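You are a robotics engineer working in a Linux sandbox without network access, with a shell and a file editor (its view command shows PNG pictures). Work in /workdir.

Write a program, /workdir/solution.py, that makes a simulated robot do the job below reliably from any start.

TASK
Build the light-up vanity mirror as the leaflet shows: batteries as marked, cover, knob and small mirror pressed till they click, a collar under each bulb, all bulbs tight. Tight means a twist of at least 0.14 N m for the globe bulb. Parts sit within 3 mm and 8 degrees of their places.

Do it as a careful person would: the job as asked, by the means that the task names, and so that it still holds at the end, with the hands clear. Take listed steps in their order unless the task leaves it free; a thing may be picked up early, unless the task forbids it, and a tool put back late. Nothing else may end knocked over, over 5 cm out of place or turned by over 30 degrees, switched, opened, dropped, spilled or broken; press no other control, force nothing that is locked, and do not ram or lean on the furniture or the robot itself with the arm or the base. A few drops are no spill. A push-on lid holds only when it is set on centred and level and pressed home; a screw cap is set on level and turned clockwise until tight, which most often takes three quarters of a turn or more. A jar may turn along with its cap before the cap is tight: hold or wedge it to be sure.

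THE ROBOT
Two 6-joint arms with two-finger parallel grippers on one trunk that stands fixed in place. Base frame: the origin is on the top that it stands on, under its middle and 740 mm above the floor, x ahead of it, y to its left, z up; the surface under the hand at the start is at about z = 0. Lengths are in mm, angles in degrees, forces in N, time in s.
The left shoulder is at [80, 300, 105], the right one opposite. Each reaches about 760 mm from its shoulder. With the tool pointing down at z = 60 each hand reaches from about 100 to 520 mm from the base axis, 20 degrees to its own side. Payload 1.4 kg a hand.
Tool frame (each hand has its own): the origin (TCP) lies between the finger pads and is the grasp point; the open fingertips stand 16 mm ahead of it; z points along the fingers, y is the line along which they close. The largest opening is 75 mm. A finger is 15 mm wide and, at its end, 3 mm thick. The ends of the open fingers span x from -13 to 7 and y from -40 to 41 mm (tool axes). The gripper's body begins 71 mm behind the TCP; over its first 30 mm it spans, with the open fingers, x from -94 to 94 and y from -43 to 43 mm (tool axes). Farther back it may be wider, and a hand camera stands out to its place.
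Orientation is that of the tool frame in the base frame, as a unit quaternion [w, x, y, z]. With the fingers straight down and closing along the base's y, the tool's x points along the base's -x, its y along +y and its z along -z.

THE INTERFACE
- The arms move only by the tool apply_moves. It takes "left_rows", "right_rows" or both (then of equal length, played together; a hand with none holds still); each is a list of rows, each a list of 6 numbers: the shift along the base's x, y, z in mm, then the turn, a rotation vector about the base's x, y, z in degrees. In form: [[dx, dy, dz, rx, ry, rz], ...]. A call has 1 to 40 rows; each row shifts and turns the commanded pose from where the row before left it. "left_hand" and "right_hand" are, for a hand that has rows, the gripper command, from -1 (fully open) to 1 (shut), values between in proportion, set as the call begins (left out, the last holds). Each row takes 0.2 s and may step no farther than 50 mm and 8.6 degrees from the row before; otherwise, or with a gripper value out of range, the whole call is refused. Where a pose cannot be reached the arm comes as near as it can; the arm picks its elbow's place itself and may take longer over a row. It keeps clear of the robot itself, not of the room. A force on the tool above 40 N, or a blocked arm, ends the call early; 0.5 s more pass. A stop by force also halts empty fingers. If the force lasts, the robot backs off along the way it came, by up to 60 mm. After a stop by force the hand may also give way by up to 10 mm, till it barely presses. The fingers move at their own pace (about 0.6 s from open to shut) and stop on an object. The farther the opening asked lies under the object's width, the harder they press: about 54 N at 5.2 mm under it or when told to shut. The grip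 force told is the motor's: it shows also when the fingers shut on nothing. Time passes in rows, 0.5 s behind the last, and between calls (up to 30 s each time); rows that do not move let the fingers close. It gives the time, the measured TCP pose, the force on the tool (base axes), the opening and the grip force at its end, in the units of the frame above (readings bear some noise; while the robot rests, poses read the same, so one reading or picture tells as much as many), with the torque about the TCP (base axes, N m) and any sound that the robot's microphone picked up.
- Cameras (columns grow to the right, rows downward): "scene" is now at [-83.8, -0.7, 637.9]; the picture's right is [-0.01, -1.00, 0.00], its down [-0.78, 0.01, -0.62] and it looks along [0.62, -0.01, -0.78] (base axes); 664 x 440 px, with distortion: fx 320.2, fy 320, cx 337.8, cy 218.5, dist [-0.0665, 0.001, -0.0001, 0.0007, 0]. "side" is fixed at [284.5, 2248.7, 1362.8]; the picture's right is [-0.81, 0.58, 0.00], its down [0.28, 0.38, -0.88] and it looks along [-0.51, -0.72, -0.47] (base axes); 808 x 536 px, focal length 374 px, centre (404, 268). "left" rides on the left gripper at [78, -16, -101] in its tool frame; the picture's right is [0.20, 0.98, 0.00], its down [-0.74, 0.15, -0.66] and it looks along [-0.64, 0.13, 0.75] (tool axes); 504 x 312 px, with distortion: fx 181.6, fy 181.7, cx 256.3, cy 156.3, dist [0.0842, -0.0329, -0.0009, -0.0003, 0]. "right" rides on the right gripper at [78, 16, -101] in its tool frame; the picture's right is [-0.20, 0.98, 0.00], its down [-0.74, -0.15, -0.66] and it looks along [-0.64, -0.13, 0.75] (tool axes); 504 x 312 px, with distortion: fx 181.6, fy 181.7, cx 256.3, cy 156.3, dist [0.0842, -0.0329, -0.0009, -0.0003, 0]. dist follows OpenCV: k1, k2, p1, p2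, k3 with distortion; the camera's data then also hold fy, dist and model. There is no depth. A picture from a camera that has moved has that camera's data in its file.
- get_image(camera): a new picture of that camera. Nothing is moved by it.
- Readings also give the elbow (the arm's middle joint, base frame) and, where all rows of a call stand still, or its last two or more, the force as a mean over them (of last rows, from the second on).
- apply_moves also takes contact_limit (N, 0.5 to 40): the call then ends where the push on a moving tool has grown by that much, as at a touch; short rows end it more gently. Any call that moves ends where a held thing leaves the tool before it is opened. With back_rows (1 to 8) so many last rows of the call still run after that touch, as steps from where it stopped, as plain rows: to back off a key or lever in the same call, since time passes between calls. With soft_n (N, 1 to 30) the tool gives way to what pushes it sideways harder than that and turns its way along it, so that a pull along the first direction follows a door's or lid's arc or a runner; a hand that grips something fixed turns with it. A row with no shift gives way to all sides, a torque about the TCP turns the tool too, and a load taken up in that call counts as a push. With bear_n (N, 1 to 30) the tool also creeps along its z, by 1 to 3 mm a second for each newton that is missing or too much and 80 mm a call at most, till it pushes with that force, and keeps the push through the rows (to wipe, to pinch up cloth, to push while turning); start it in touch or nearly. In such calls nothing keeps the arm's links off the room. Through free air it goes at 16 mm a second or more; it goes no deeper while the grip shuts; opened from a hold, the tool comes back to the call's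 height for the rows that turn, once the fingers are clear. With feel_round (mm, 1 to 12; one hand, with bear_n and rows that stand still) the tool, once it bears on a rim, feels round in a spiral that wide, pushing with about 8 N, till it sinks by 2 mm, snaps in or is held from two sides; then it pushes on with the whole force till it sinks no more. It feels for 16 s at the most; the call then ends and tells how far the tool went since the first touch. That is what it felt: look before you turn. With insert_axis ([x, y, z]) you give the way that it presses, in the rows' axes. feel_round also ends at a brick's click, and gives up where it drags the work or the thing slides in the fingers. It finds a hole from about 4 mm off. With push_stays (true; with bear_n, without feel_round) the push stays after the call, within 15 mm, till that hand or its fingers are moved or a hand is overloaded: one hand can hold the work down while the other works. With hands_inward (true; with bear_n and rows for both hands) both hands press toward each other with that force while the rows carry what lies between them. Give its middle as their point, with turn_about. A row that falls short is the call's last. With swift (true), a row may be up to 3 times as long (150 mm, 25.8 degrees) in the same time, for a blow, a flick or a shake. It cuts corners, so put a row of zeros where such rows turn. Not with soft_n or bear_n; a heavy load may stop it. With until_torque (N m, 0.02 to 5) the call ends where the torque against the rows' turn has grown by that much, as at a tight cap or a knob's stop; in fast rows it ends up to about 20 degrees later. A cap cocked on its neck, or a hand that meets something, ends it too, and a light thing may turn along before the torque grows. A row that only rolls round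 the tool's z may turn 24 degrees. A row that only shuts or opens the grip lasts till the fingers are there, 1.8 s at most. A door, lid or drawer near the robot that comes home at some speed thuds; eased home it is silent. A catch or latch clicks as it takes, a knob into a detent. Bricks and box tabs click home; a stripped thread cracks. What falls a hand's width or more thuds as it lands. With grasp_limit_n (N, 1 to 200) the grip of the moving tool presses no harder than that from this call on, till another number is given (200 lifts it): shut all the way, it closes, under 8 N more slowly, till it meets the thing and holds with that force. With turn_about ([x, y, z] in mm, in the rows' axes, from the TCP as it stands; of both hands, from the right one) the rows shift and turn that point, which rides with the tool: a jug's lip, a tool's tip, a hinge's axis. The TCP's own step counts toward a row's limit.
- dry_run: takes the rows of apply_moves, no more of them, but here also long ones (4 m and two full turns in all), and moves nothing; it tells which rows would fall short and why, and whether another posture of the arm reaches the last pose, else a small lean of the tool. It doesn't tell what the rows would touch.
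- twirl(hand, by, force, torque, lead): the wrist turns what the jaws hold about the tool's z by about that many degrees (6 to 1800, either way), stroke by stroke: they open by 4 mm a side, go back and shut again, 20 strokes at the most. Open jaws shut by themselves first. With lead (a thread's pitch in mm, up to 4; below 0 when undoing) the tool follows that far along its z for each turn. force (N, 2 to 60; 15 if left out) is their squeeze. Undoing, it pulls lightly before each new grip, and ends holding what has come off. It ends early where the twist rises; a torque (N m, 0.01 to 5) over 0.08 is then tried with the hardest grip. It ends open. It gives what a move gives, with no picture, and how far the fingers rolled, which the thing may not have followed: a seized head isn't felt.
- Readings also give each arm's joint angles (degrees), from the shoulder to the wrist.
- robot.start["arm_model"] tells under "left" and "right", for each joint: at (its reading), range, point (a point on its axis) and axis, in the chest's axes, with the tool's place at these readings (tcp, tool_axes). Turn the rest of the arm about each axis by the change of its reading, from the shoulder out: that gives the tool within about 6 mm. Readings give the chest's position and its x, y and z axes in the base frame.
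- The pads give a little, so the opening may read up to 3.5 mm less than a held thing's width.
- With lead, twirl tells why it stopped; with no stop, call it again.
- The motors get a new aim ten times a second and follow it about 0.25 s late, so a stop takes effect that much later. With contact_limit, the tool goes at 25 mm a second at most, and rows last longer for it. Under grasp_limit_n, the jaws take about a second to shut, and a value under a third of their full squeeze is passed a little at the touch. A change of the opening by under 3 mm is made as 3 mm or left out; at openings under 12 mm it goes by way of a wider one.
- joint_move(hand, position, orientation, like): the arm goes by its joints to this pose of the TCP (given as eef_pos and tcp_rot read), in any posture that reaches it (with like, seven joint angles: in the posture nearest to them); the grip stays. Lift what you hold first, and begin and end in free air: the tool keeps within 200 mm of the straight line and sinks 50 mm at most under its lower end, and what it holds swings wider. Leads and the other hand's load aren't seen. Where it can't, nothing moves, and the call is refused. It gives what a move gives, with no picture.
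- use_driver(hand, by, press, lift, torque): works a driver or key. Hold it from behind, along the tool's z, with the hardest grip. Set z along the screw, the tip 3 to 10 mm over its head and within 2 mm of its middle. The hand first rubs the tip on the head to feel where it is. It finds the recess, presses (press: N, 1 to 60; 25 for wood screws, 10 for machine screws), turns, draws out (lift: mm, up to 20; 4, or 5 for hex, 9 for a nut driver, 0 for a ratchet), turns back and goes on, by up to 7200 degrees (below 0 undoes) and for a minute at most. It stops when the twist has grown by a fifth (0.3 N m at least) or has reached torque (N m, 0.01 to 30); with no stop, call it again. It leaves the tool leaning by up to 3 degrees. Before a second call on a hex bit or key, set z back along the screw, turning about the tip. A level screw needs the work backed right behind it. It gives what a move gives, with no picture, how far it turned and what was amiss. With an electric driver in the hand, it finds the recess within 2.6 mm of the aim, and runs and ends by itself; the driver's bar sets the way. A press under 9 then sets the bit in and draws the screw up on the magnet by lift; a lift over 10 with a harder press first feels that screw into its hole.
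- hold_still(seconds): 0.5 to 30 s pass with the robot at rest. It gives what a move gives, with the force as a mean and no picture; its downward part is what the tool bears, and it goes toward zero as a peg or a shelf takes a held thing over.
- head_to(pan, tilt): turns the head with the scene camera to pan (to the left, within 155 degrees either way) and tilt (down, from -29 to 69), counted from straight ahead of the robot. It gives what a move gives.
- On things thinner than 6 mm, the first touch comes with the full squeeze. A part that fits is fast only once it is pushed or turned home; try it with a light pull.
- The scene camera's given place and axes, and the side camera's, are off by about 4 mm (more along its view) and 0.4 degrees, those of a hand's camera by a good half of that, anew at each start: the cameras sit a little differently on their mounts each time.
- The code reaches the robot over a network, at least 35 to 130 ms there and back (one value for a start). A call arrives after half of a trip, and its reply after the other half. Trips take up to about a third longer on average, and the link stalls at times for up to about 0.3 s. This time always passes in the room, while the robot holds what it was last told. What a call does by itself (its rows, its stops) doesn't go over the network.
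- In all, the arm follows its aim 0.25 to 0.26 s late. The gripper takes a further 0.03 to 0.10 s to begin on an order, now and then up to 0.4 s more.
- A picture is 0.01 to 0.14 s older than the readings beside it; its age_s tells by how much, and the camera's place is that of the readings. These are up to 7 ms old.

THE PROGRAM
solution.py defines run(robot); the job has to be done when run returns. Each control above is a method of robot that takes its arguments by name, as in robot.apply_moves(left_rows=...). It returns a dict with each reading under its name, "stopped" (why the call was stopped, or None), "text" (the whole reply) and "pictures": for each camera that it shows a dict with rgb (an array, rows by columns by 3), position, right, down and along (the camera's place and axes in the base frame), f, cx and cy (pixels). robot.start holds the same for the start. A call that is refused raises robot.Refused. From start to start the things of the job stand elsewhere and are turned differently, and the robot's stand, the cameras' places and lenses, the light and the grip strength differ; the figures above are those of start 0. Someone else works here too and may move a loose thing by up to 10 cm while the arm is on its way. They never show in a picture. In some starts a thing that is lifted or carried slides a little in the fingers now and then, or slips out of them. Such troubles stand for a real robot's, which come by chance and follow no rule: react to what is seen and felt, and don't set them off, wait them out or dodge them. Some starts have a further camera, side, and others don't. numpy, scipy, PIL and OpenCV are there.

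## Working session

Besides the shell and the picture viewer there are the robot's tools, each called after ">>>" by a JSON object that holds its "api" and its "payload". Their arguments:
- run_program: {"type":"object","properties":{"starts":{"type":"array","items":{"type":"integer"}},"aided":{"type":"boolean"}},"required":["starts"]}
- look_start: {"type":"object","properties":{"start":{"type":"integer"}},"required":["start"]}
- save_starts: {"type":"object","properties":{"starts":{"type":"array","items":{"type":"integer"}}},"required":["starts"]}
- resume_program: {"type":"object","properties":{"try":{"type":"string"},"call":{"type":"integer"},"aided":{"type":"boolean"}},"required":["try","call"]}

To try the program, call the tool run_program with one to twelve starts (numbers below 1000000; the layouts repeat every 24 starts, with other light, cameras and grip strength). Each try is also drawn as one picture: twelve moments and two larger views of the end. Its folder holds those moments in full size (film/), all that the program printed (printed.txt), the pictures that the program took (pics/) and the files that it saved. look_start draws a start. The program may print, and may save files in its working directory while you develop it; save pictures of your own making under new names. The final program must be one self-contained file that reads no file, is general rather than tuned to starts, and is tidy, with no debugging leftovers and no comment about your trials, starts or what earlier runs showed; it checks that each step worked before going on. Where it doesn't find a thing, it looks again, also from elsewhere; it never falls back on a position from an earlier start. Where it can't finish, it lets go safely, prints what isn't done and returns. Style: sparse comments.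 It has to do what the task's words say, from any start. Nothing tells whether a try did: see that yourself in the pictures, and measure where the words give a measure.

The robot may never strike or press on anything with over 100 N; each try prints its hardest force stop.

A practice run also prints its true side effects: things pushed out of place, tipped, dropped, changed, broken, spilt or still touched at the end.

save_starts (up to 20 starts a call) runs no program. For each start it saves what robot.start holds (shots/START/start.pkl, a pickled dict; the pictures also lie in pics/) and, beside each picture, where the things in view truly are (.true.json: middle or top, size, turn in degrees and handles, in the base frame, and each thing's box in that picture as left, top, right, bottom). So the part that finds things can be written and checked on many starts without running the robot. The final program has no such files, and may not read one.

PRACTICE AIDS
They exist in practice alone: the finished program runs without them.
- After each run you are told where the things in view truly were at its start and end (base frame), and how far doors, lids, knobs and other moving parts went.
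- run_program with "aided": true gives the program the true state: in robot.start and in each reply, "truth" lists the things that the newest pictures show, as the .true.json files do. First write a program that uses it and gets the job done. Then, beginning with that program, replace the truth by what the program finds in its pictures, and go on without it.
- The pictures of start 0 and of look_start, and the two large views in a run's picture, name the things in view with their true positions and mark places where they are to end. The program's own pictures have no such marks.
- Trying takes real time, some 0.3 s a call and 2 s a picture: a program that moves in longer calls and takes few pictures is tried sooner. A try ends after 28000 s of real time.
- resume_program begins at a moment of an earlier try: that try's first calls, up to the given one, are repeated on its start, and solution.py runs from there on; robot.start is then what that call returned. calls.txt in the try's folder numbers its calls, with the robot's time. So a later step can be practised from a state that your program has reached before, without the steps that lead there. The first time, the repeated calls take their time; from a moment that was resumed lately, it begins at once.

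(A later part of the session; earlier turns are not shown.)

```bash
cd /workdir; wc -l src/*.py dev/*.py; cat src/a_geom.py src/b_arm.py
```

```text
   140 src/a_geom.py
   145 src/b_arm.py
   137 src/c_room.py
   200 src/d_sight.py
   154 src/e_parts.py
   113 src/e_pfind.py
   294 src/f_bench.py
    72 src/f_find.py
   114 src/g_plan.py
   258 src/h_hands.py
   145 src/i_job.py
    26 dev/ba.py
    54 dev/base0.py
    13 dev/e1.py
    18 dev/e2.py
    39 dev/e3.py
    23 dev/e4.py
    41 dev/e5.py
     6 dev/ed.py
    13 dev/err.py
    35 dev/err2.py
    38 dev/err3.py
    45 dev/err4.py
    57 dev/fake.py
    15 dev/geo0.py
   112 dev/harness.py
    27 dev/kin0.py
    42 dev/lib.py
    96 dev/lib0.py
    14 dev/mont.py
    19 dev/ov.py
    38 dev/p1.py
    19 dev/p2.py
     8 dev/show.py
    15 dev/t1.py
    14 dev/t10.py
    12 dev/t2.py
     9 dev/t3.py
    33 dev/t4.py
    20 dev/t5.py
    17 dev/t6.py
    38 dev/t7.py
    21 dev/t8.py
    34 dev/t9.py
    73 dev/vis0.py
    30 dev/x1.py
    53 dev/x2.py
     7 dev/x3.py
    14 dev/x4.py
    48 dev/x5.py
    17 dev/x6.py
    25 dev/x7.py
    18 dev/y1.py
     8 dev/y2.py
  3076 total
import collections
import contextlib
import copy
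import itertools

import cv2
import numpy as np
from scipy.spatial.transform import Rotation

X, Y, Z = np.eye(3)
norm = np.linalg.norm


# ---------------------------------------------------------------- geometry

def unit(v):
    return v / np.maximum(norm(v, axis=-1, keepdims=True), 1e-9)


def pose(p=(0, 0, 0), R=np.eye(3)):
    p, R = np.asarray(p, float), np.asarray(R, float)
    T = np.zeros(np.broadcast_shapes(p.shape[:-1], R.shape[:-2]) + (4, 4))
    T[..., :3, :3], T[..., :3, 3], T[..., 3, 3] = R, p, 1
    return T


def turn(axis, degrees):
    v = np.radians(np.asarray(degrees, float))[..., None] * np.asarray(axis, float)
    R = Rotation.from_rotvec(v.reshape(-1, 3)).as_matrix()
    return pose(R=R.reshape(v.shape[:-1] + (3, 3)))


def inv(T):
    R = np.swapaxes(T[..., :3, :3], -1, -2)
    return pose(-np.einsum('...ij,...j->...i', R, T[..., :3, 3]), R)


def apply(T, points):
    return np.asarray(points, float) @ np.swapaxes(T[..., :3, :3], -1, -2) + T[..., None, :3, 3]


def gap(A, B):
    """Shift and turn (base axes) that take pose B to pose A."""
    spin = Rotation.from_matrix(A[:3, :3] @ B[:3, :3].T).as_rotvec(degrees=True)
    return np.r_[A[:3, 3] - B[:3, 3], spin]


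def moved(T, step):
    return pose(T[:3, 3] + step[:3], turn(step[3:], 1)[:3, :3] @ T[:3, :3])


def raised(T, height):
    return pose(np.multiply.outer(height, Z)) @ T


def angle(a, b):
    return np.degrees(np.arccos(np.clip((unit(a) * unit(b)).sum(-1), -1, 1)))


def heading(v):
    return np.degrees(np.arctan2(v[..., 1], v[..., 0]))


def wrap(degrees):
    return (degrees + 180) % 360 - 180


def circle(count):
    a = np.arange(count) * 2 * np.pi / count
    return np.c_[np.cos(a), np.sin(a), 0 * a]


def along(p, axis):
    """A pose at p whose z is the given axis."""
    z = unit(np.asarray(axis, float))
    y = unit(np.cross(z, X if abs(z[2]) > .9 else Z))
    return pose(p, np.c_[np.cross(y, z), y, z])


# -------------------------------------------------------------- kinematics

CHAIN = [((0, 0, 0), Z), ((20, 0, 105), Y), ((0, 0, 264), Y), ((245, 0, 60), Y),
         ((74, 0, 0), Z), ((0, 0, 0), X)]
AXES = np.array([axis for _, axis in CHAIN])
FLANGE = pose((166.3, 0, -44), [[0, 0, 1], [0, 1, 0], [-1, 0, 0]])
LOW = np.array([-145, -88, -70, -88, -88, -118.])
HIGH = np.array([145, 118, 85, 88, 88, 118.])
MASSES = [(1, 1.47, (0, 0, 132)), (2, .98, (122, 0, 30)), (3, .47, (37, 0, 0)),
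          (4, .4, (40, 0, 0)), (5, .75, (71, 0, -4))]


def links(a):
    """Frames of the six joints and of the tool, in the arm's own base."""
    a = np.asarray(a, float)
    T, frames = np.eye(4), []
    for i, (offset, axis) in enumerate(CHAIN):
        T = T @ pose(offset) @ turn(axis, a[..., i])
        frames.append(T)
    return np.stack(frames + [T @ FLANGE], -3)


def forward(a):
    return links(a)[..., 6, :, :]


def inverse(T):
    """Joint angles for tool poses; NaN where the arm is too short."""
    T = T @ inv(FLANGE)
    w = T[..., :3, 3]
    a1 = heading(w)
    M = (turn(Z, -a1) @ T)[..., :3, :3]
    pitch = np.arctan2(-M[..., 2, 0], M[..., 0, 0]) % (2 * np.pi)
    pitch = np.where(pitch > 1.25 * np.pi, pitch - 2 * np.pi, pitch)
    a5 = np.arcsin(np.clip(M[..., 1, 0], -1, 1))
    a6 = np.arctan2(-M[..., 1, 2], M[..., 1, 1])
    r = np.hypot(w[..., 0], w[..., 1]) - 20 - 74 * np.cos(pitch)
    h = w[..., 2] - 105 + 74 * np.sin(pitch)
    upper, fore = 264, np.hypot(245, 60)
    c = (r * r + h * h - upper ** 2 - fore ** 2) / (2 * upper * fore)
    bend = np.arccos(np.where(abs(c) <= 1, c, np.nan))
    a2 = np.arctan2(r, h) - np.arctan2(fore * np.sin(bend), upper + fore * np.cos(bend))
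    a3 = bend - np.arctan2(245, 60)
    return np.stack([a1, *np.degrees([a2, a3, pitch - a2 - a3, a5, a6])], -1)


def jacobian(a):
    """Tool shift (mm) and turn (degrees) for a degree of each joint."""
    F = links(a)
    axes = np.einsum('kij,kj->ki', F[:6, :3, :3], AXES)
    return np.vstack([np.radians(np.cross(axes, F[6, :3, 3] - F[:6, :3, 3])).T, axes.T])


def weight_torque(a):
    F = links(a)
    axes = np.einsum('kij,kj->ki', F[:6, :3, :3], AXES)
    torque = np.zeros(6)
    for link, mass, centre in MASSES:
        lever = apply(F[link], [centre]) - F[:link + 1, :3, 3]
        torque[:link + 1] += mass * 9.81e-3 * (np.cross(lever, -Z) * axes[:link + 1]).sum(1)
    return torque


# -------------------------------------------------------------------- arms

STIFFNESS = np.radians([80, 80, 80, 10, 10, 10])
FRICTION = np.array([.26, .22, .22, .5, .4, .4])
HOME = np.array([0, -25, 5, 70, 0, 0.])
# Joint offsets, compliance, backlash, base shift, base tilt, camera shift, camera turn.
ERROR_MEAN = np.r_[[0] * 6, [.05] * 3, [.23] * 3, [.14] * 6, 0, 0, 0, 0, -.7, [0] * 6]
ERROR_SD = np.r_[[1.5] * 6, [.022] * 3, [.05] * 3, [.045] * 6, 8, 3, 2, .25, .45, [2] * 3, [.18] * 3]


class Trouble(Exception):
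    pass


class Arm:
    """One arm. Angles and poses are true ones, corrected by the estimated errors."""

    def __init__(self, robot, name, errors):
        self.robot, self.name, self.errors = robot, name, errors
        side = 1 if name == 'right' else -1
        self.signs = np.array([side, 1, 1, 1, -side, side])
        model, chest = robot.start['arm_model'][name], robot.start['chest position']
        self.foot = pose(np.add(model['point'][0], chest) * [1, 1, 0])
        shot = robot.start['pictures'][name]
        eye = pose(shot['position'], Rotation.from_matrix(
            np.c_[shot['right'], shot['down'], shot['along']]).as_matrix())
        self.lens = [shot[k] for k in ('f', 'fy', 'cx', 'cy', 'dist')]
        self.size, self.white = shot['rgb'].shape[:2], np.full(3, 200, np.float32)
        self.home = HOME - [25 * side, 0, 0, 0, 0, 0]
        self.held, self.fix, self.clicked, self.adrift = None, np.eye(4), False, False
        self.drag = np.c_[FRICTION, np.zeros(6)]
        self.drag_doubt = np.tile(np.diag([.12, .25]) ** 2, (6, 1, 1))
        self.take(robot.start)
        self.command = self.read.copy()
        self.given_mount = inv(self.foot @ forward(self.read)) @ eye

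    def take(self, reply):
        self.reply = reply
        get = lambda key: np.array(reply[f'{self.name}_{key}'], float)
        a = (get('joint angles')[[0, 1, 3, 4, 5, 6]] - [0, 0, 90, 0, 90, 0]) * self.signs
        T = pose(get('eef_pos'), Rotation.from_quat(np.roll(get('tcp_rot'), -1)).as_matrix())
        J = jacobian(a)
        self.read = a + np.linalg.solve(J.T @ J + np.eye(6), J.T @ gap(T, self.foot @ forward(a)))
        self.opening = float(get('opening'))
        self.clicked |= any(word in str(reply.get('heard')) for word in ('snap', 'click'))

    def twist(self, torque, errors):
        slack = np.tanh(torque / [.33, .33, .33, .11, .11, .11])
        return errors[:6] + errors[6:12] * torque + errors[12:18] * slack

    def base(self, errors=None):
        errors = self.errors if errors is None else errors
        return moved(self.foot, np.r_[errors[18:23], 0])

    def mount(self, errors=None):
        errors = self.errors if errors is None else errors
        return moved(self.given_mount, errors[23:29])

    def state(self):
        """Read angles and the torque that the joints carry."""
        return self.read, weight_torque(self.read + self.errors[:6]) - self.effort()

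    def effort(self):
        return STIFFNESS * (self.command - self.read - self.drag[:, 1])

    def angles(self):
        read, torque = self.state()
        return read + self.twist(torque, self.errors)

    def tool(self, a=None):
        return self.base() @ forward(self.angles() if a is None else a)

    def camera(self, state, errors):
        a = state[0] + self.twist(state[1], errors)
        return self.base(errors) @ forward(a) @ self.mount(errors)

    def solve(self, T):
        return inverse(inv(self.base()) @ T)

    def margin(self, a):
        read = a - self.errors[:6]
        return np.nan_to_num(np.minimum(read - LOW, HIGH - read).min(-1), nan=-99)

    def aim(self, a, lead=0, push=None):
        """The command that holds the joints at a against friction and an outer force."""
        effort = STIFFNESS * lead
        if push is not None:
            effort = effort + np.degrees(jacobian(a)[:3].T @ push) / 1000
        command = a - self.twist(weight_torque(a) - effort, self.errors) + effort / STIFFNESS + self.drag[:, 1]
        return np.clip(command, LOW + .3, HIGH - .3)

    def send(self, commands, **options):
        rows = []
        for command in commands:
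            row = gap(forward(command), forward(self.command))
            parts = int(max(norm(row[:3]) / 49.5, norm(row[3:]) / 8.5)) + 1
            rows += [(row / parts).tolist()] * parts
            self.command = command
        for i in range(0, len(rows), 40):
            self.take(self.robot.apply_moves(**{f'{self.name}_rows': rows[i:i + 40]}, **options))
            if self.reply['stopped']:
                self.command, self.adrift = self.read.copy(), True
                raise Trouble(f'the {self.name} arm was stopped: {self.reply["stopped"]}')

    def friction(self, a):
        return self.drag[:, 0] + .05 * abs(weight_torque(a))

    def learn(self, motion):
        """Update each moving joint's friction and sag from how far it trails in free air."""
        surprise = self.effort() / STIFFNESS - np.sign(motion[-1]) * self.friction(self.read)
        for j in np.flatnonzero((abs(motion[-1]) > .06) & (abs(motion[-3:].sum(0)) > .7) & (abs(surprise) < .9)):
            h, P = np.array([np.sign(motion[-1, j]), 1]), self.drag_doubt[j] + np.diag([.01, .03]) ** 2
            gain = P @ h / (h @ P @ h + .14 ** 2)
            self.drag[j] += gain * surprise[j]
            self.drag_doubt[j] = P - np.outer(gain, h @ P)

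    def glide(self, route, step=32, spin=7, push=None, rest=0, **options):
        """Pass through joint angles, slowing at the end and leading the friction."""
        route = np.vstack([self.angles(), route])
        T = forward(route)
        sizes = [max(norm(g[:3]) / step, norm(g[3:]) / spin, abs(d).max() / spin)
                 for g, d in zip(map(gap, T[1:], T), np.diff(route, axis=0))]
        marks = np.r_[0, np.cumsum(np.maximum(sizes, 1e-6))]
        total = marks[-1]
        count = int(np.ceil(total + (2 if total > 2 else 0)))
        while True:
            speed = np.minimum(np.minimum(np.arange(count) + .8, np.arange(count, 0, -1) - .5), 2.2)
            at = np.cumsum(speed) / speed.sum() * total
            path = np.array([np.interp(at, marks, column) for column in route.T]).T
            motion = np.diff(np.vstack([route[0], path]), axis=0)
            leads = self.friction(path[-1]) * np.clip(motion / .03, -1, 1)
            commands = [self.aim(a, lead, push) for a, lead in zip(path, leads)]
            T = forward([self.command] + commands)
            if all(norm(g[:3]) < 49 and norm(g[3:]) < 8.5 for g in map(gap, T[1:], T)):
                self.send(commands + commands[-1:] * rest, **options)
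                return motion
            count += 1 + count // 8

    def straight(self, T, start=None):
        start = self.tool() if start is None else start
        g = gap(T, start)
        count = int(max(norm(g[:3]) / 12, norm(g[3:]) / 5)) + 1
        return self.solve(np.array([moved(start, g * k / count) for k in range(1, count + 1)]))
```

```bash
cd /workdir; cat src/c_room.py src/e_parts.py
```

```text
# ------------------------------------------------------- shapes and clearance

class Solid:
    """A box, or with two sizes an upright cylinder, rounded outward by pad."""

    def __init__(self, T, half, pad=0, floor=False, profile=None):
        self.T, self.half, self.pad, self.floor = T, np.array(half, float), pad, floor
        self.reach, self.profile = norm(self.half) + pad, profile

    def distance(self, points):
        p = (points - self.T[:3, 3]) @ self.T[:3, :3]
        if len(self.half) == 2:
            p = np.stack([np.hypot(p[..., 0], p[..., 1]), p[..., 2]], -1)
        q = abs(p) - self.half
        return norm(np.maximum(q, 0), axis=-1) + np.minimum(q.max(-1), 0) - self.pad

    def outline(self, eye):
        """Points, tangents and outward normals of the silhouette seen from eye."""
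        e = (eye - self.T[:3, 3]) @ self.T[:3, :3]
        if not self.half.any():
            out, k = circle(36) @ along(e, e)[:3, :3].T, self.pad / norm(e)
            rows = [(self.pad * (k * unit(e) + np.sqrt(1 - k * k) * out), np.cross(out, unit(e)), out)]
        elif len(self.half) == 2:
            rows, out = [], circle(int(self.half[0] + 14))
            corners = np.vstack([self.profile[0] * [0, 1], self.profile, self.profile[-1] * [0, 1]])
            normals = unit(np.diff(corners, axis=0)[:, ::-1] * [1, -1])
            for (r, z), (r2, z2), n, m in zip(corners[1:], corners[2:], normals, normals[1:]):
                sight = np.c_[out @ e - r, np.full(len(out), e[2] - z)]
                o = out[(sight @ n > 0) != (sight @ m > 0)]
                rows.append((r * o + z * Z, np.cross(o, Z), unit((n + m)[0] * o + (n + m)[1] * Z)))
                lean = m[0] * r - m[1] * (e[2] - z)
                for s in (1, -1) if abs(lean) < m[0] * norm(e[:2]) else ():
                    o = turn(Z, heading(e) + s * np.degrees(np.arccos(lean / m[0] / norm(e[:2]))))[:3, 0]
                    run, count = (r2 - r) * o + (z2 - z) * Z, int(abs(z2 - z) / 3) + 1
                    p = r * o + z * Z + np.outer((np.arange(count) + .5) / count, run)
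                    rows.append((p, 0 * p + unit(run), 0 * p + m[0] * o + m[1] * Z))
        else:
            rows = []
            for (i, j, k), s, t in itertools.product(((0, 1, 2), (1, 2, 0), (2, 0, 1)), (1, -1), (1, -1)):
                if (s * e[j] > self.half[j]) != (t * e[k] > self.half[k]):
                    out, run = s * np.eye(3)[j] + t * np.eye(3)[k], np.eye(3)[i]
                    p = out * self.half + np.linspace(-run, run, int(self.half[i] / 4) + 4) * (self.half[i] - 2)
                    n = unit(np.cross(run, e - out * self.half))
                    n *= np.sign(n @ out)
                    rows.append((p + self.pad * n, 0 * p + run, 0 * p + n))
        p, tangents, outward = map(np.vstack, zip(*rows))
        return apply(self.T, p), tangents @ self.T[:3, :3].T, outward @ self.T[:3, :3].T


def lathed(*profile, T=np.eye(4)):
    """A round solid from its radii and heights, bottom first."""
    profile = np.array(profile, float)
    middle = (profile[0, 1] + profile[-1, 1]) / 2
    return Solid(T @ pose(middle * Z), (profile[:, 0].max(), profile[-1, 1] - middle), profile=profile - [0, middle])


def beads(a, b, radius, count):
    return np.c_[np.linspace(a, b, count), np.full(count, radius)]


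def finger_balls():
    rows = []
    for z, thick, count in ((14, 2, 3), (9, 2.6, 4), (2, 3.6, 5), (-7, 5.5, 6), (-17, 9, 6),
                            (-29, 14, 5), (-43, 20, 4), (-58, 24, 5)):
        r, back = max(2, thick / 2), np.interp(z, [-55, -40, 16], [-94, -58, -3])
        rows.append(beads((7 - r, thick / 2, z), (back + r, thick / 2, z), r, count))
    return np.vstack(rows)


FINGER = finger_balls()
PALM = np.vstack([beads((-78, y, -80), (-8, y, -80), 17, 3) for y in (-26, 0, 26)]
                 + [beads((-44, 0, -115), (-44, 0, -165), 32, 2)])


def hand_balls(arm, opening):
    side = FINGER + [0, opening / 2, 0, 0]
    lens = arm.given_mount[:3, 3] - 20 * arm.given_mount[:3, 2]
    return np.vstack([side, side * [1, -1, 1, 1], PALM, np.r_[lens, 19]])


def carried(T, balls):
    centres = apply(T, balls[:, :3])
    return np.concatenate([centres, np.broadcast_to(balls[:, 3:], centres.shape[:-1] + (1,))], -1)


LINK_BALLS = [(1, beads((0, 0, 150), (0, 0, 264), 44, 3)), (2, beads((30, 0, 55), (245, 0, 60), 40, 5)),
              (3, beads((20, 0, 0), (74, 0, 65), 40, 2))]


def body_balls(arm, a, hand):
    F = arm.base() @ links(a)
    return np.concatenate([carried(F[..., i, :, :], b) for i, b in LINK_BALLS + [(6, hand)]], -2)


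def clearance(balls, solids, table=True):
    """The least distance, for each set of balls, from the table and the solids."""
    centres, radii = balls[..., :3], balls[..., 3]
    least = np.minimum(centres[..., 2] - radii, 45) if table else np.full(radii.shape, 45.)
    for solid in solids:
        near = ((centres - solid.T[:3, 3]) ** 2).sum(-1) < (solid.reach + radii + least) ** 2
        least[near] = np.minimum(least[near], solid.distance(centres[near]) - radii[near])
    return least.min(-1)


# ------------------------------------------------- the kit, in the frame's axes

BOARD_TOP, RACK_TOP, FRAME_TOP, SOCKET_TOP = 8, 29, 30, 50
SOCKETS = [(x, y) for x in (97, 26, -45) for y in (138, -138)]
RACK_HOLES = [(x, y) for x in (-95, -10, 75) for y in (240, -240)]
BAYS = [(-100, y) for y in (-28, 32, 92)]
PEG, SHAFT, HOLDER = (-22, -62), (-100, -115), (-100, 32)
THREAD, TIGHT = 1080, .14


def frame_solids(frame):
    return ([Solid(frame @ pose((0, 0, 19)), (131, 170, 11), floor=True),
             Solid(frame @ pose((26.4, 0, 30)), (94, 108, 2.3), floor=True),
             Solid(frame @ pose((*PEG, 36)), (5, 6)), Solid(frame @ pose((*SHAFT, 35)), (3, 5))]
            + [Solid(frame @ pose((-100, y, 35)), (10.5, 12, 6)) for y in (-58, 2, 62, 122)]
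            + [Solid(frame @ pose((*xy, 40)), (12, 10)) for xy in SOCKETS])


def board_solids(board):
    leaflet = board @ pose((248, 0, 140)) @ turn(Y, 36.1)
    return ([Solid(board @ pose((105, 0, 4)), (250, 440, 4), floor=True),
             Solid(leaflet @ pose((60, 0, 0)), (61, 211, 165)),
             Solid(board @ pose((880, 0, 0)), (500, 2000, 2000))]
            + [Solid(board @ pose((-10, y, 18.5)), (111, 18, 10.5)) for y in (240, -240)])


def support(board, frame, points):
    """The height of what a thing at these points would rest on."""
    b, f = abs(apply(inv(board @ pose((105, 0, 0))), points)), abs(apply(inv(frame), points))
    height = np.where((b[..., 0] < 250) & (b[..., 1] < 440), BOARD_TOP, 0.)
    return np.where((f[..., 0] < 131) & (f[..., 1] < 170), FRAME_TOP, height)


# ------------------------------------------------------------------- parts

DOWN = pose(R=np.diag([-1, 1, -1]))


Grasp = collections.namedtuple('Grasp', 'T cost width spread')


def combinations(*ranges):
    return np.array(list(itertools.product(*ranges)), float).T


def ring_of(radius, ball, count):
    return np.c_[radius * circle(count), np.full(count, ball)]


def spots(xs, ys, z):
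    return combinations(xs, ys, [z]).T


class Part:
    """T is the pose in the room, or in the tool while held; place is the pose on the frame once fitted.

    seat, lodge and rim are the heights of its middle when home, set in loosely, and first touching.
    """
    turns = np.arange(0, 360, 15)
    tilts = np.array([0, 10, -10, 20, -20, 30, -30, 38, -38, 45, -45])
    grip, count, rings, yaws = 45, 1, (), (0,)
    clicks, slack, tips = True, (1, 1), 2.8

    def __init__(self, T):
        self.T, self.holder, self.place, self.score, self.failures = T, None, None, 1, 0

    def solids(self, T=None):
        T = self.T if T is None else T
        return [Solid(T @ s.T, s.half, s.pad, profile=s.profile) for s in self.shape]

    def outline(self, T, eye):
        solids, rows = self.solids(T), []
        for solid in solids:
            p, tangents, outward = solid.outline(eye)
            ray = p + unit(eye - p) * np.arange(-12, 46, 4)[:, None, None]
            clear = np.all([(s.distance(ray) > -.5).all(0) for s in solids if s is not solid] + [p[:, 0] < np.inf], 0)
            rows.append((p[clear], tangents[clear], outward[clear]))
        out, axis = circle(24) @ solids[0].T[:3, :3].T, solids[0].T[:3, 2]
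        for radius, height in self.rings:
            p = T[:3, 3] + radius * out + height * axis
            ray = p + unit(eye - p) * np.arange(3, 40, 4)[:, None, None]
            clear = np.all([(s.distance(ray) > .6).all(0) for s in solids], 0)
            rows.append((p[clear], np.cross(out, axis)[clear], unit(out + axis * np.sign(height))[clear]))
        return tuple(map(np.vstack, zip(*rows)))

    def spheres(self, tool):
        return carried(tool @ self.T if self.holder else self.T, self.balls)

    def overlaps(self, other):
        return clearance(self.spheres(None), other.solids(), False) < -5

    def alike(self):
        """The turns that leave the part looking the same."""
        return turn(Z, self.turns)

    def rests(self):
        """The ways to lie on a level spot."""
        return pose(self.half * Z) @ turn(Z, [yaw for yaw in self.yaws if yaw % 30 == 0])

    def pinches(self, width, spins, places=(0,), leans=(0,), extra=0):
        spin, tilt, place, lean = combinations(spins, self.tilts, places, leans)
        height = self.tips - self.half + 6 * np.cos(np.radians(tilt)) + 5 * abs(np.sin(np.radians(tilt)))
        G = (pose(np.outer(place, X)) @ turn(X, lean) @ turn(Z, spin) @ pose(np.outer(height, Z))
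             @ turn(Y, tilt) @ DOWN @ pose((-2, 0, -10)))
        cost = extra + .012 * tilt ** 2 + .03 * lean ** 2 + .4 * abs(place)
        return [Grasp(G, cost, width, min(75, width + 20)), Grasp(G, cost + 7, width, width + 11)]

    def grasps(self, final):
        """Families of tool poses in the part's axes; some do only for moving it elsewhere."""
        return self.pinches(self.width, self.turns)


class Battery(Part):
    """Lies along x, with the plus end ahead."""
    name, width, half, seat, lodge, rim = 'battery', 14, 7, 37, 41, 49
    count, yaws, slack, tips = 3, range(0, 360, 15), (.8, 2), 3.8
    shape, rings = [lathed((7, -24.6), (7, 23.8), T=turn(Y, 90))], [(7, -24.6), (7, 11), (7, 23.8)]
    balls = beads((-19, 0, 0), (19, 0, 0), 7, 6)
    marks = [('blue', .7, spots((-19, -11, -3, 5), (-2, 2), 3)), ('gold', .3, spots((16, 20), (-2, 2), 3)),
             ('blue', -.5, spots((-18, -6, 6, 20), (-13, 13), 0)), ('blue', -.3, spots((-33, 20), (0,), 0))]

    def alike(self):
        return turn(X, [0, 10, -10, 20, -20, 30, -30])

    def grasps(self, final):
        across = self.pinches(self.width, (0, 180), leans=(0, 10, -10, 20, -20))
        return across if final else across + self.pinches(49.5, (90, 270), extra=10)


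class Cover(Part):
    name, width, half, seat, lodge, rim = 'cover', 30, 10, 40, 43, 53
    turns, slack, tips = np.array([0, 180]), (.8, 1.4), 6
    yaws, shape = range(0, 180, 5), [Solid(pose(), (97.3, 13.8, 9), 1)]
    balls = np.vstack([beads((-89, y, 0), (89, y, 0), 10, 14) for y in (5, -5)])
    marks = [('pink', 1, spots(np.linspace(-92, 92, 9), (-8, 8), 8)),
             ('pink', -.8, spots(np.linspace(-80, 80, 5), (-29, 29), 2)), ('pink', -.2, spots((-110, 110), (0,), 2))]

    def grasps(self, final):
        return self.pinches(self.width, self.turns, (0, 15, -15, 35, -35, 60, -60, 85, -85))


class Knob(Part):
    name, width, half, seat, lodge, rim = 'knob', 26, 8, 39, 41, 48
    shape, balls = [lathed((12.4, -8), (12.4, 8))], ring_of(5, 8, 6)
    marks = [('gold', 1, np.vstack([8 * circle(8), 3 * circle(3)]) + 4 * Z), ('gold', -.9, 22 * circle(12))]


class Mirror(Part):
    name, width, half, seat, lodge, rim = 'small mirror', 56, 7, 40, 42, 49
    shape, balls, rings = [lathed((28, -7), (28, 5.8), (24.5, 7))], ring_of(21, 7, 14), [(24.5, 7)]
    marks = [('pink', 1.3, 26.8 * circle(20) + 5 * Z), ('pink', -1, 15 * circle(8) + 7 * Z),
             ('pink', -.7, 38 * circle(12))]


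class Collar(Part):
    name, width, half, seat, lodge, rim = 'collar', 44, 9, 39, 39, 59
    count, clicks, balls = 6, False, ring_of(13, 9, 10)
    shape, rings = [lathed((20.8, -9), (21.8, -4), (21.8, 2), (18.7, 9))], [(11.4, 9), (18.7, 9)]
    marks = [('gold', 1, 17.5 * circle(14) + 7 * Z), ('gold', -.6, 32 * circle(12))]


class Bulb(Part):
    """The origin is the globe's middle, and the thread points down its z."""
    name, width, half, seat, lodge, rim = 'bulb', 40, 20, 78, 85, 96
    count, clicks = 6, False
    shape = [Solid(pose(), (0, 0, 0), 20), lathed((13.2, -27.5), (13.2, -14)), lathed((6.9, -43), (6.9, -27.5))]
    balls = np.array([[0, 0, 0, 20], [0, 0, -20, 12], [0, 0, -33, 7], [0, 0, -39, 7.]])
    marks = [('white', 1, np.vstack([9 * circle(6), [(0, 0, 9), (0, 0, -9), (0, 0, -22)]]))]

    def grasps(self, final):
        def family(tilts, skews, station, depth, cost, width, spread):
            spin, tilt, skew = combinations(self.turns, tilts, skews)
            G = (pose(-station * Z) @ turn(Z, spin) @ turn(Y, tilt) @ DOWN @ turn(Z, skew)
                 @ pose((depth / 6 - 2.5, 0, depth - 16)))
            return Grasp(G, cost + .1 * abs(skew) + final * np.clip(1.2 * tilt, 0, 25), width, spread)

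        if final:
            tilts = range(-60, 61, 5)
            return [family(tilts, [0], 0, 12, 0, 40, 60), family(tilts, [0], 0, 7, 7, 40, 50)]
        tilts = [sign * t for t in (0, 30, 47, 60, 74, 88, 102, 116, 130) for sign in (1, -1)]
        return [family(tilts, [0], 0, 12, 0, 40, 60), family(tilts[4:12], (0, 25, -25), 0, 5.5, 7, 40, 49),
                family(tilts[4:12], [0], 36, 4, 12, 13.8, 24)]

    def rests(self):
        return pose(self.half * Z) @ turn(Z, np.arange(0, 360, 30)) @ turn(Y, 73.5)
```

```bash
cd /workdir; cat src/h_hands.py
```

```text
# ------------------------------------------------------- taking and setting down

class Handler(Planner):
    def grip(self, arm, opening, force=200):
        arm.send([arm.command], grasp_limit_n=force, **{f'{arm.name}_hand': 1 - min(75, opening) / 37.5})

    def resync(self, arm):
        """After a stop the commanded pose is unknown; a joint move sets it anew."""
        command = arm.read.copy()
        T = arm.foot @ forward(command)
        quaternion = np.roll(Rotation.from_matrix(T[:3, :3]).as_quat(), 1)
        arm.take(self.robot.joint_move(hand=arm.name, position=T[:3, 3].tolist(), orientation=quaternion.tolist()))
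        arm.command, arm.adrift = command, False

    def go(self, arm, T, step=14, **options):
        path = arm.straight(T)
        if arm.margin(path).min() < -3:
            raise Trouble('out of reach')
        return arm.glide(path, step, rest=1, **options)

    def above(self, arm, T, height, lift=away):
        """Joint angles as near to this height over T as the arm reaches."""
        a = arm.solve(np.array([lift(T, h) for h in np.linspace(height, 10, 16)]))
        if not (arm.margin(a) > 1).any():
            raise Trouble('out of reach')
        return a[arm.margin(a) > 1][0]

    def rise(self, arm, height, lift=away, step=10):
        arm.learn(self.go(arm, arm.tool(self.above(arm, arm.tool(), height, lift)), step))

    def holds(self, arm):
        return abs(arm.opening - arm.held.grasp.width) < 2.5 + .05 * arm.held.grasp.width

    def weigh(self, arm, view, clear=True):
        """Fit where the held part sits in the hand, looking about if it has slid."""
        part, near = arm.held, copy.copy(view)
        if not self.holds(arm):
            raise Trouble(f'the {part.name} slipped out')
        near.T = arm.mount()
        fit = lambda T, mean: fit_part(part, T, [near], mean, (2.5, 1.5, 2, 2, 5, 2), (5, 3, 2, 2))
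        part.T, share = fit(part.T, part.guess)
        if clear and share < .75 * part.share:
            starts = [moved(part.guess, np.array([x, 0, z, 0, spin, 0])) for x, z, spin in
                      itertools.product((-6, 0, 6), (0, 5), (-40, -20, 0, 20, 40))]
            T, better = max((fit(T, T) for T in starts), key=lambda result: result[1])
            if better > max(.42, share + .12):
                part.T, part.guess, share = T, T, better
        part.share = max(share, .55)

    def spot(self, part, view):
        """Make sure that the part lies where it was thought to."""
        before = part.T
        score = self.examine(part, [view], (6, 3, 2))
        for rival in self.detect(before[:3, 3] + spots((-25, 0, 25), (-25, 0, 25), 0), [view], [type(part)]):
            if rival.score > score + .12 and not any(rival.overlaps(p) for p in self.loose() if p is not part):
                part.T, part.score = rival.T, rival.score
                raise Trouble(f'the {part.name} lies otherwise')
        if score < .17:
            self.mislay(part, before)
            raise Trouble(f'the {part.name} is gone')

    def mislay(self, part, T):
        self.parts.remove(part)
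        self.suspects.append(T[:3, 3])

    def pinch(self, arm, part, grasp):
        """Shut on the part, and not on the rails that it may lie between."""
        T = part.T @ grasp.T
        for _ in range(7):
            self.go(arm, T, 7)
            if gap(arm.tool(), T)[2] > 3.5:
                self.go(arm, away(T, gap(arm.tool(), T)[2] + 5), 6)
                T = part.T @ grasp.T @ pose(self.random.uniform(-2.5, 2.5) * Y)
                continue
            self.grip(arm, 0, 8)
            extra = arm.opening - grasp.width
            if -.06 * grasp.width < extra < 3:
                return self.grip(arm, 0, part.grip)
            self.grip(arm, grasp.spread)
            if not isinstance(part, Battery):
                break
            T = pose((*T[:2, 3], arm.tool()[2, 3] + (1.5 if extra > 0 else -2)), T[:3, :3])
            self.go(arm, away(T, 8), 6)
        self.suspects.append(part.T[:3, 3])
        raise Trouble(f'no hold on the {part.name}')

    def pick(self, arm, part, grasp):
        self.park(self.other(arm))
        self.travel(arm, self.above(arm, part.T @ grasp.T, 85))
        self.grip(arm, grasp.spread)
        views = [self.look(arm)]
        self.spot(part, views[0])
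        arm.learn(self.go(arm, away(part.T @ grasp.T, 28)))
        views.append(self.look(arm))
        part.T, _ = self.settle(part, part.T, views, (4, 2, 2))
        self.pinch(arm, part, grasp)
        part.grasp = grasp
        part.origin, part.T = (part.T, arm.tool()), inv(arm.tool()) @ part.T
        part.T[1, 3] = 0
        part.guess, part.share, part.holder, arm.held = part.T, .55, arm, part
        self.rise(arm, 35, raised)
        self.weigh(arm, self.look(arm))

    def release(self, arm):
        part = arm.held
        self.grip(arm, arm.opening + 9)
        part.T, part.holder, arm.held = arm.tool() @ part.T, None, None
        self.rise(arm, 45, step=8)

    def lay(self, arm, goal):
        part = arm.held
        self.travel(arm, self.above(arm, goal @ inv(part.T), 25, raised))
        self.weigh(arm, self.look(arm))
        self.go(arm, raised(goal, -.5) @ inv(part.T), 5)
        self.release(arm)
        part.T = goal

    def put_back(self, arm):
        part, (place, tool) = arm.held, arm.held.origin
        self.travel(arm, self.above(arm, tool, 30, raised))
        self.go(arm, raised(tool, 1), 5)
        self.release(arm)
        part.T = place

    def sight(self, arm, clear=True):
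        """Look at the frame and the held part, and note how far off the arm's own idea is."""
        view = self.look(arm)
        if view.local is None and clear and view.quality[1] > 40:
            self.doubt(5, 2)
            if not self.register(view):
                raise Trouble('the frame is not where it was')
        if view.local is not None or clear:
            arm.fix = view.T @ inv(arm.tool() @ arm.mount())
        if arm.held:
            self.weigh(arm, view, clear)
        return view

    def seen(self, arm):
        """The held part's pose in the frame's axes."""
        return inv(self.frame()) @ arm.fix @ arm.tool() @ arm.held.T

    def tool_for(self, arm, wanted):
        return inv(arm.fix) @ self.frame() @ wanted @ inv(arm.held.T)

    def peck(self, arm, aim):
        """Hover over the aim, then come down by the shoulder alone so that no other joint slips."""
        a = arm.solve(self.tool_for(arm, aim))
        if arm.margin(a) < -1:
            raise Trouble('out of reach')
        way = self.frame()[:3, :3].T @ jacobian(a)[:3, 1]
        swing = np.eye(6)[1] / -way[2]
        for _ in range(3):
            arm.glide([a - 4.5 * swing], 3, rest=1)
            miss = gap(self.seen(arm), aim)[:3]
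            miss, height = miss - way * miss[2] / way[2], miss[2]
            if norm(miss) < .9:
                break
            a = arm.solve(self.tool_for(arm, pose(-.4 * miss) @ aim))
        arm.glide([arm.angles() + (height + 7.5) * swing], 2.5, rest=1)

    def insert(self, arm, goal):
        """Lower the held part into its seat, trying wherever it most likely is until it passes the rim."""
        part = arm.held
        top = raised(goal, part.rim - part.seat)
        self.travel(arm, self.above(arm, self.frame() @ top @ inv(part.T), 22, raised))
        self.sight(arm)
        arm.learn(self.go(arm, self.tool_for(arm, raised(top, 9)), 6))
        ray = unit(self.seen(arm)[:3, 3] - (inv(self.frame()) @ self.sight(arm, False).T)[:3, 3])
        doubt, mean = 1.7 ** 2 * np.outer(ray, ray) + .7 ** 2 * np.eye(3), np.zeros(3)
        grid = spots(*[np.arange(-5, 5.1, .5)] * 2, 0)
        fits = lambda offsets: np.exp(-norm((offsets @ goal[:3, :3])[..., :2] / part.slack, axis=-1) ** 4)
        near, untried = fits(grid[:, None] - grid), np.ones(len(grid))
        for attempt in range(24):
            d = (grid - mean)[:, :2]
            belief = untried * (1 + (d @ np.linalg.inv(doubt[:2, :2]) * d).sum(1) / 4) ** -3
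            self.peck(arm, pose(grid[(near @ belief).argmax()] + mean[2] * Z) @ top)
            landed = gap(self.seen(arm), top)[:3]
            if landed[2] < mean[2] - 3.8:
                self.go(arm, self.tool_for(arm, pose(landed * [1, 1, 0] + (part.lodge - part.seat - 2) * Z) @ goal),
                        3, push=-2 * Z)
                if self.seen(arm)[2, 3] < part.lodge + 3.5 + mean[2]:
                    break
                self.go(arm, self.tool_for(arm, pose(landed * [1, 1, 0] + 4 * Z) @ top), 4)
            elif attempt == 0:
                gain = doubt[2] / (doubt[2, 2] + .6 ** 2)
                mean, doubt = gain * np.clip(landed[2], -3, 4), doubt - np.outer(gain, doubt[2])
            untried *= 1 - .75 * fits(grid - landed)
            if attempt % 6 == 5:
                self.go(arm, self.tool_for(arm, raised(top, 12)), 6)
                self.sight(arm)
        else:
            raise Trouble(f'the {part.name} does not go in')
        self.sight(arm, False)
        if self.lean(part, self.seen(arm)) > 9 or self.seen(arm)[2, 3] > part.lodge + 6:
            raise Trouble(f'the {part.name} has turned in the fingers')

    def lean(self, part, T):
        return abs(90 - angle(T[:3, 0], Z)) if isinstance(part, Battery) else angle(T[:3, 2], Z)

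    def press(self, arm):
        """Push down harder and harder until it clicks."""
        force = 6
        while force < 32 and not arm.clicked:
            force += 4.5
            arm.send([arm.aim(arm.angles(), 0, -f * Z) for f in (force - 2, force, force)])
        arm.send([arm.aim(arm.angles(), 0, -f * Z) for f in (force / 2, 0)])

    def tap(self, arm, part):
        """Press a part home with the shut fingertips."""
        spin, tilt = combinations(range(0, 360, 15), (0, 12, -12, 24, -24))
        T = (self.frame() @ pose((*part.place[:2, 3], part.lodge + part.half))
             @ turn(Z, spin) @ turn(Y, tilt) @ DOWN @ pose((-2, 0, -16)))
        cost = self.rate(arm, part, T, 0, 20) + .05 * norm(np.nan_to_num(arm.solve(T)) - arm.angles(), axis=1)
        if np.isfinite(cost.min()):
            T = T[cost.argmin()]
            self.grip(arm, 0, 20)
            self.travel(arm, self.above(arm, T, 14, raised))
            self.go(arm, raised(T, -2), 4)
            self.press(arm)
            self.rise(arm, 45, raised)
            self.grip(arm, 60)

    def stroke(self, arm, T):
        """Sweep through the poses; gives the twist that the motors hold at the end."""
        a = arm.solve(inv(arm.fix) @ T)
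        if arm.margin(a).min() < -3:
            raise Trouble('out of reach')
        arm.glide(a, rest=1)
        return arm.effort() @ (a[-1] - a[-2]) / 5

    def screw(self, part):
        """Turn the bulb in until the lightly pinching pads slip at a twist well over the one asked."""
        (merit, G), arm = max(((self.sweep_plan(arm, part), arm) for arm in self.arms), key=lambda o: o[0][0])
        if G is None:
            raise Trouble('no room to turn the bulb')
        swept, depth = 5 * (len(G) - 1), part.lodge - part.seat
        sweep = lambda turned: raised(self.frame() @ part.place @ G, depth * max(0, 1 - turned / THREAD))
        self.park(self.other(arm))
        self.travel(arm, self.above(arm, sweep(0)[0], 50))
        self.grip(arm, 54)
        self.sight(arm)
        self.go(arm, inv(arm.fix) @ sweep(0)[0], 8)
        idle, turned, force, firm = self.stroke(arm, sweep(0)), 0, 14, 0
        while firm < 2 and turned < 1.7 * THREAD:
            self.stroke(arm, sweep(turned)[::-1])
            self.grip(arm, 0, force)
            if abs(arm.opening - part.width) > 4:
                break
            turned += swept
            twist = self.stroke(arm, sweep(turned - swept / 2)) - idle
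            firm = firm + 1 if twist > 1.4 * TIGHT else 0
            if not firm and turned > THREAD + swept:
                force = min(30, 1.25 * force)
            self.grip(arm, 52)
        self.rise(arm, 50, step=8)
        return arm, firm == 2
```

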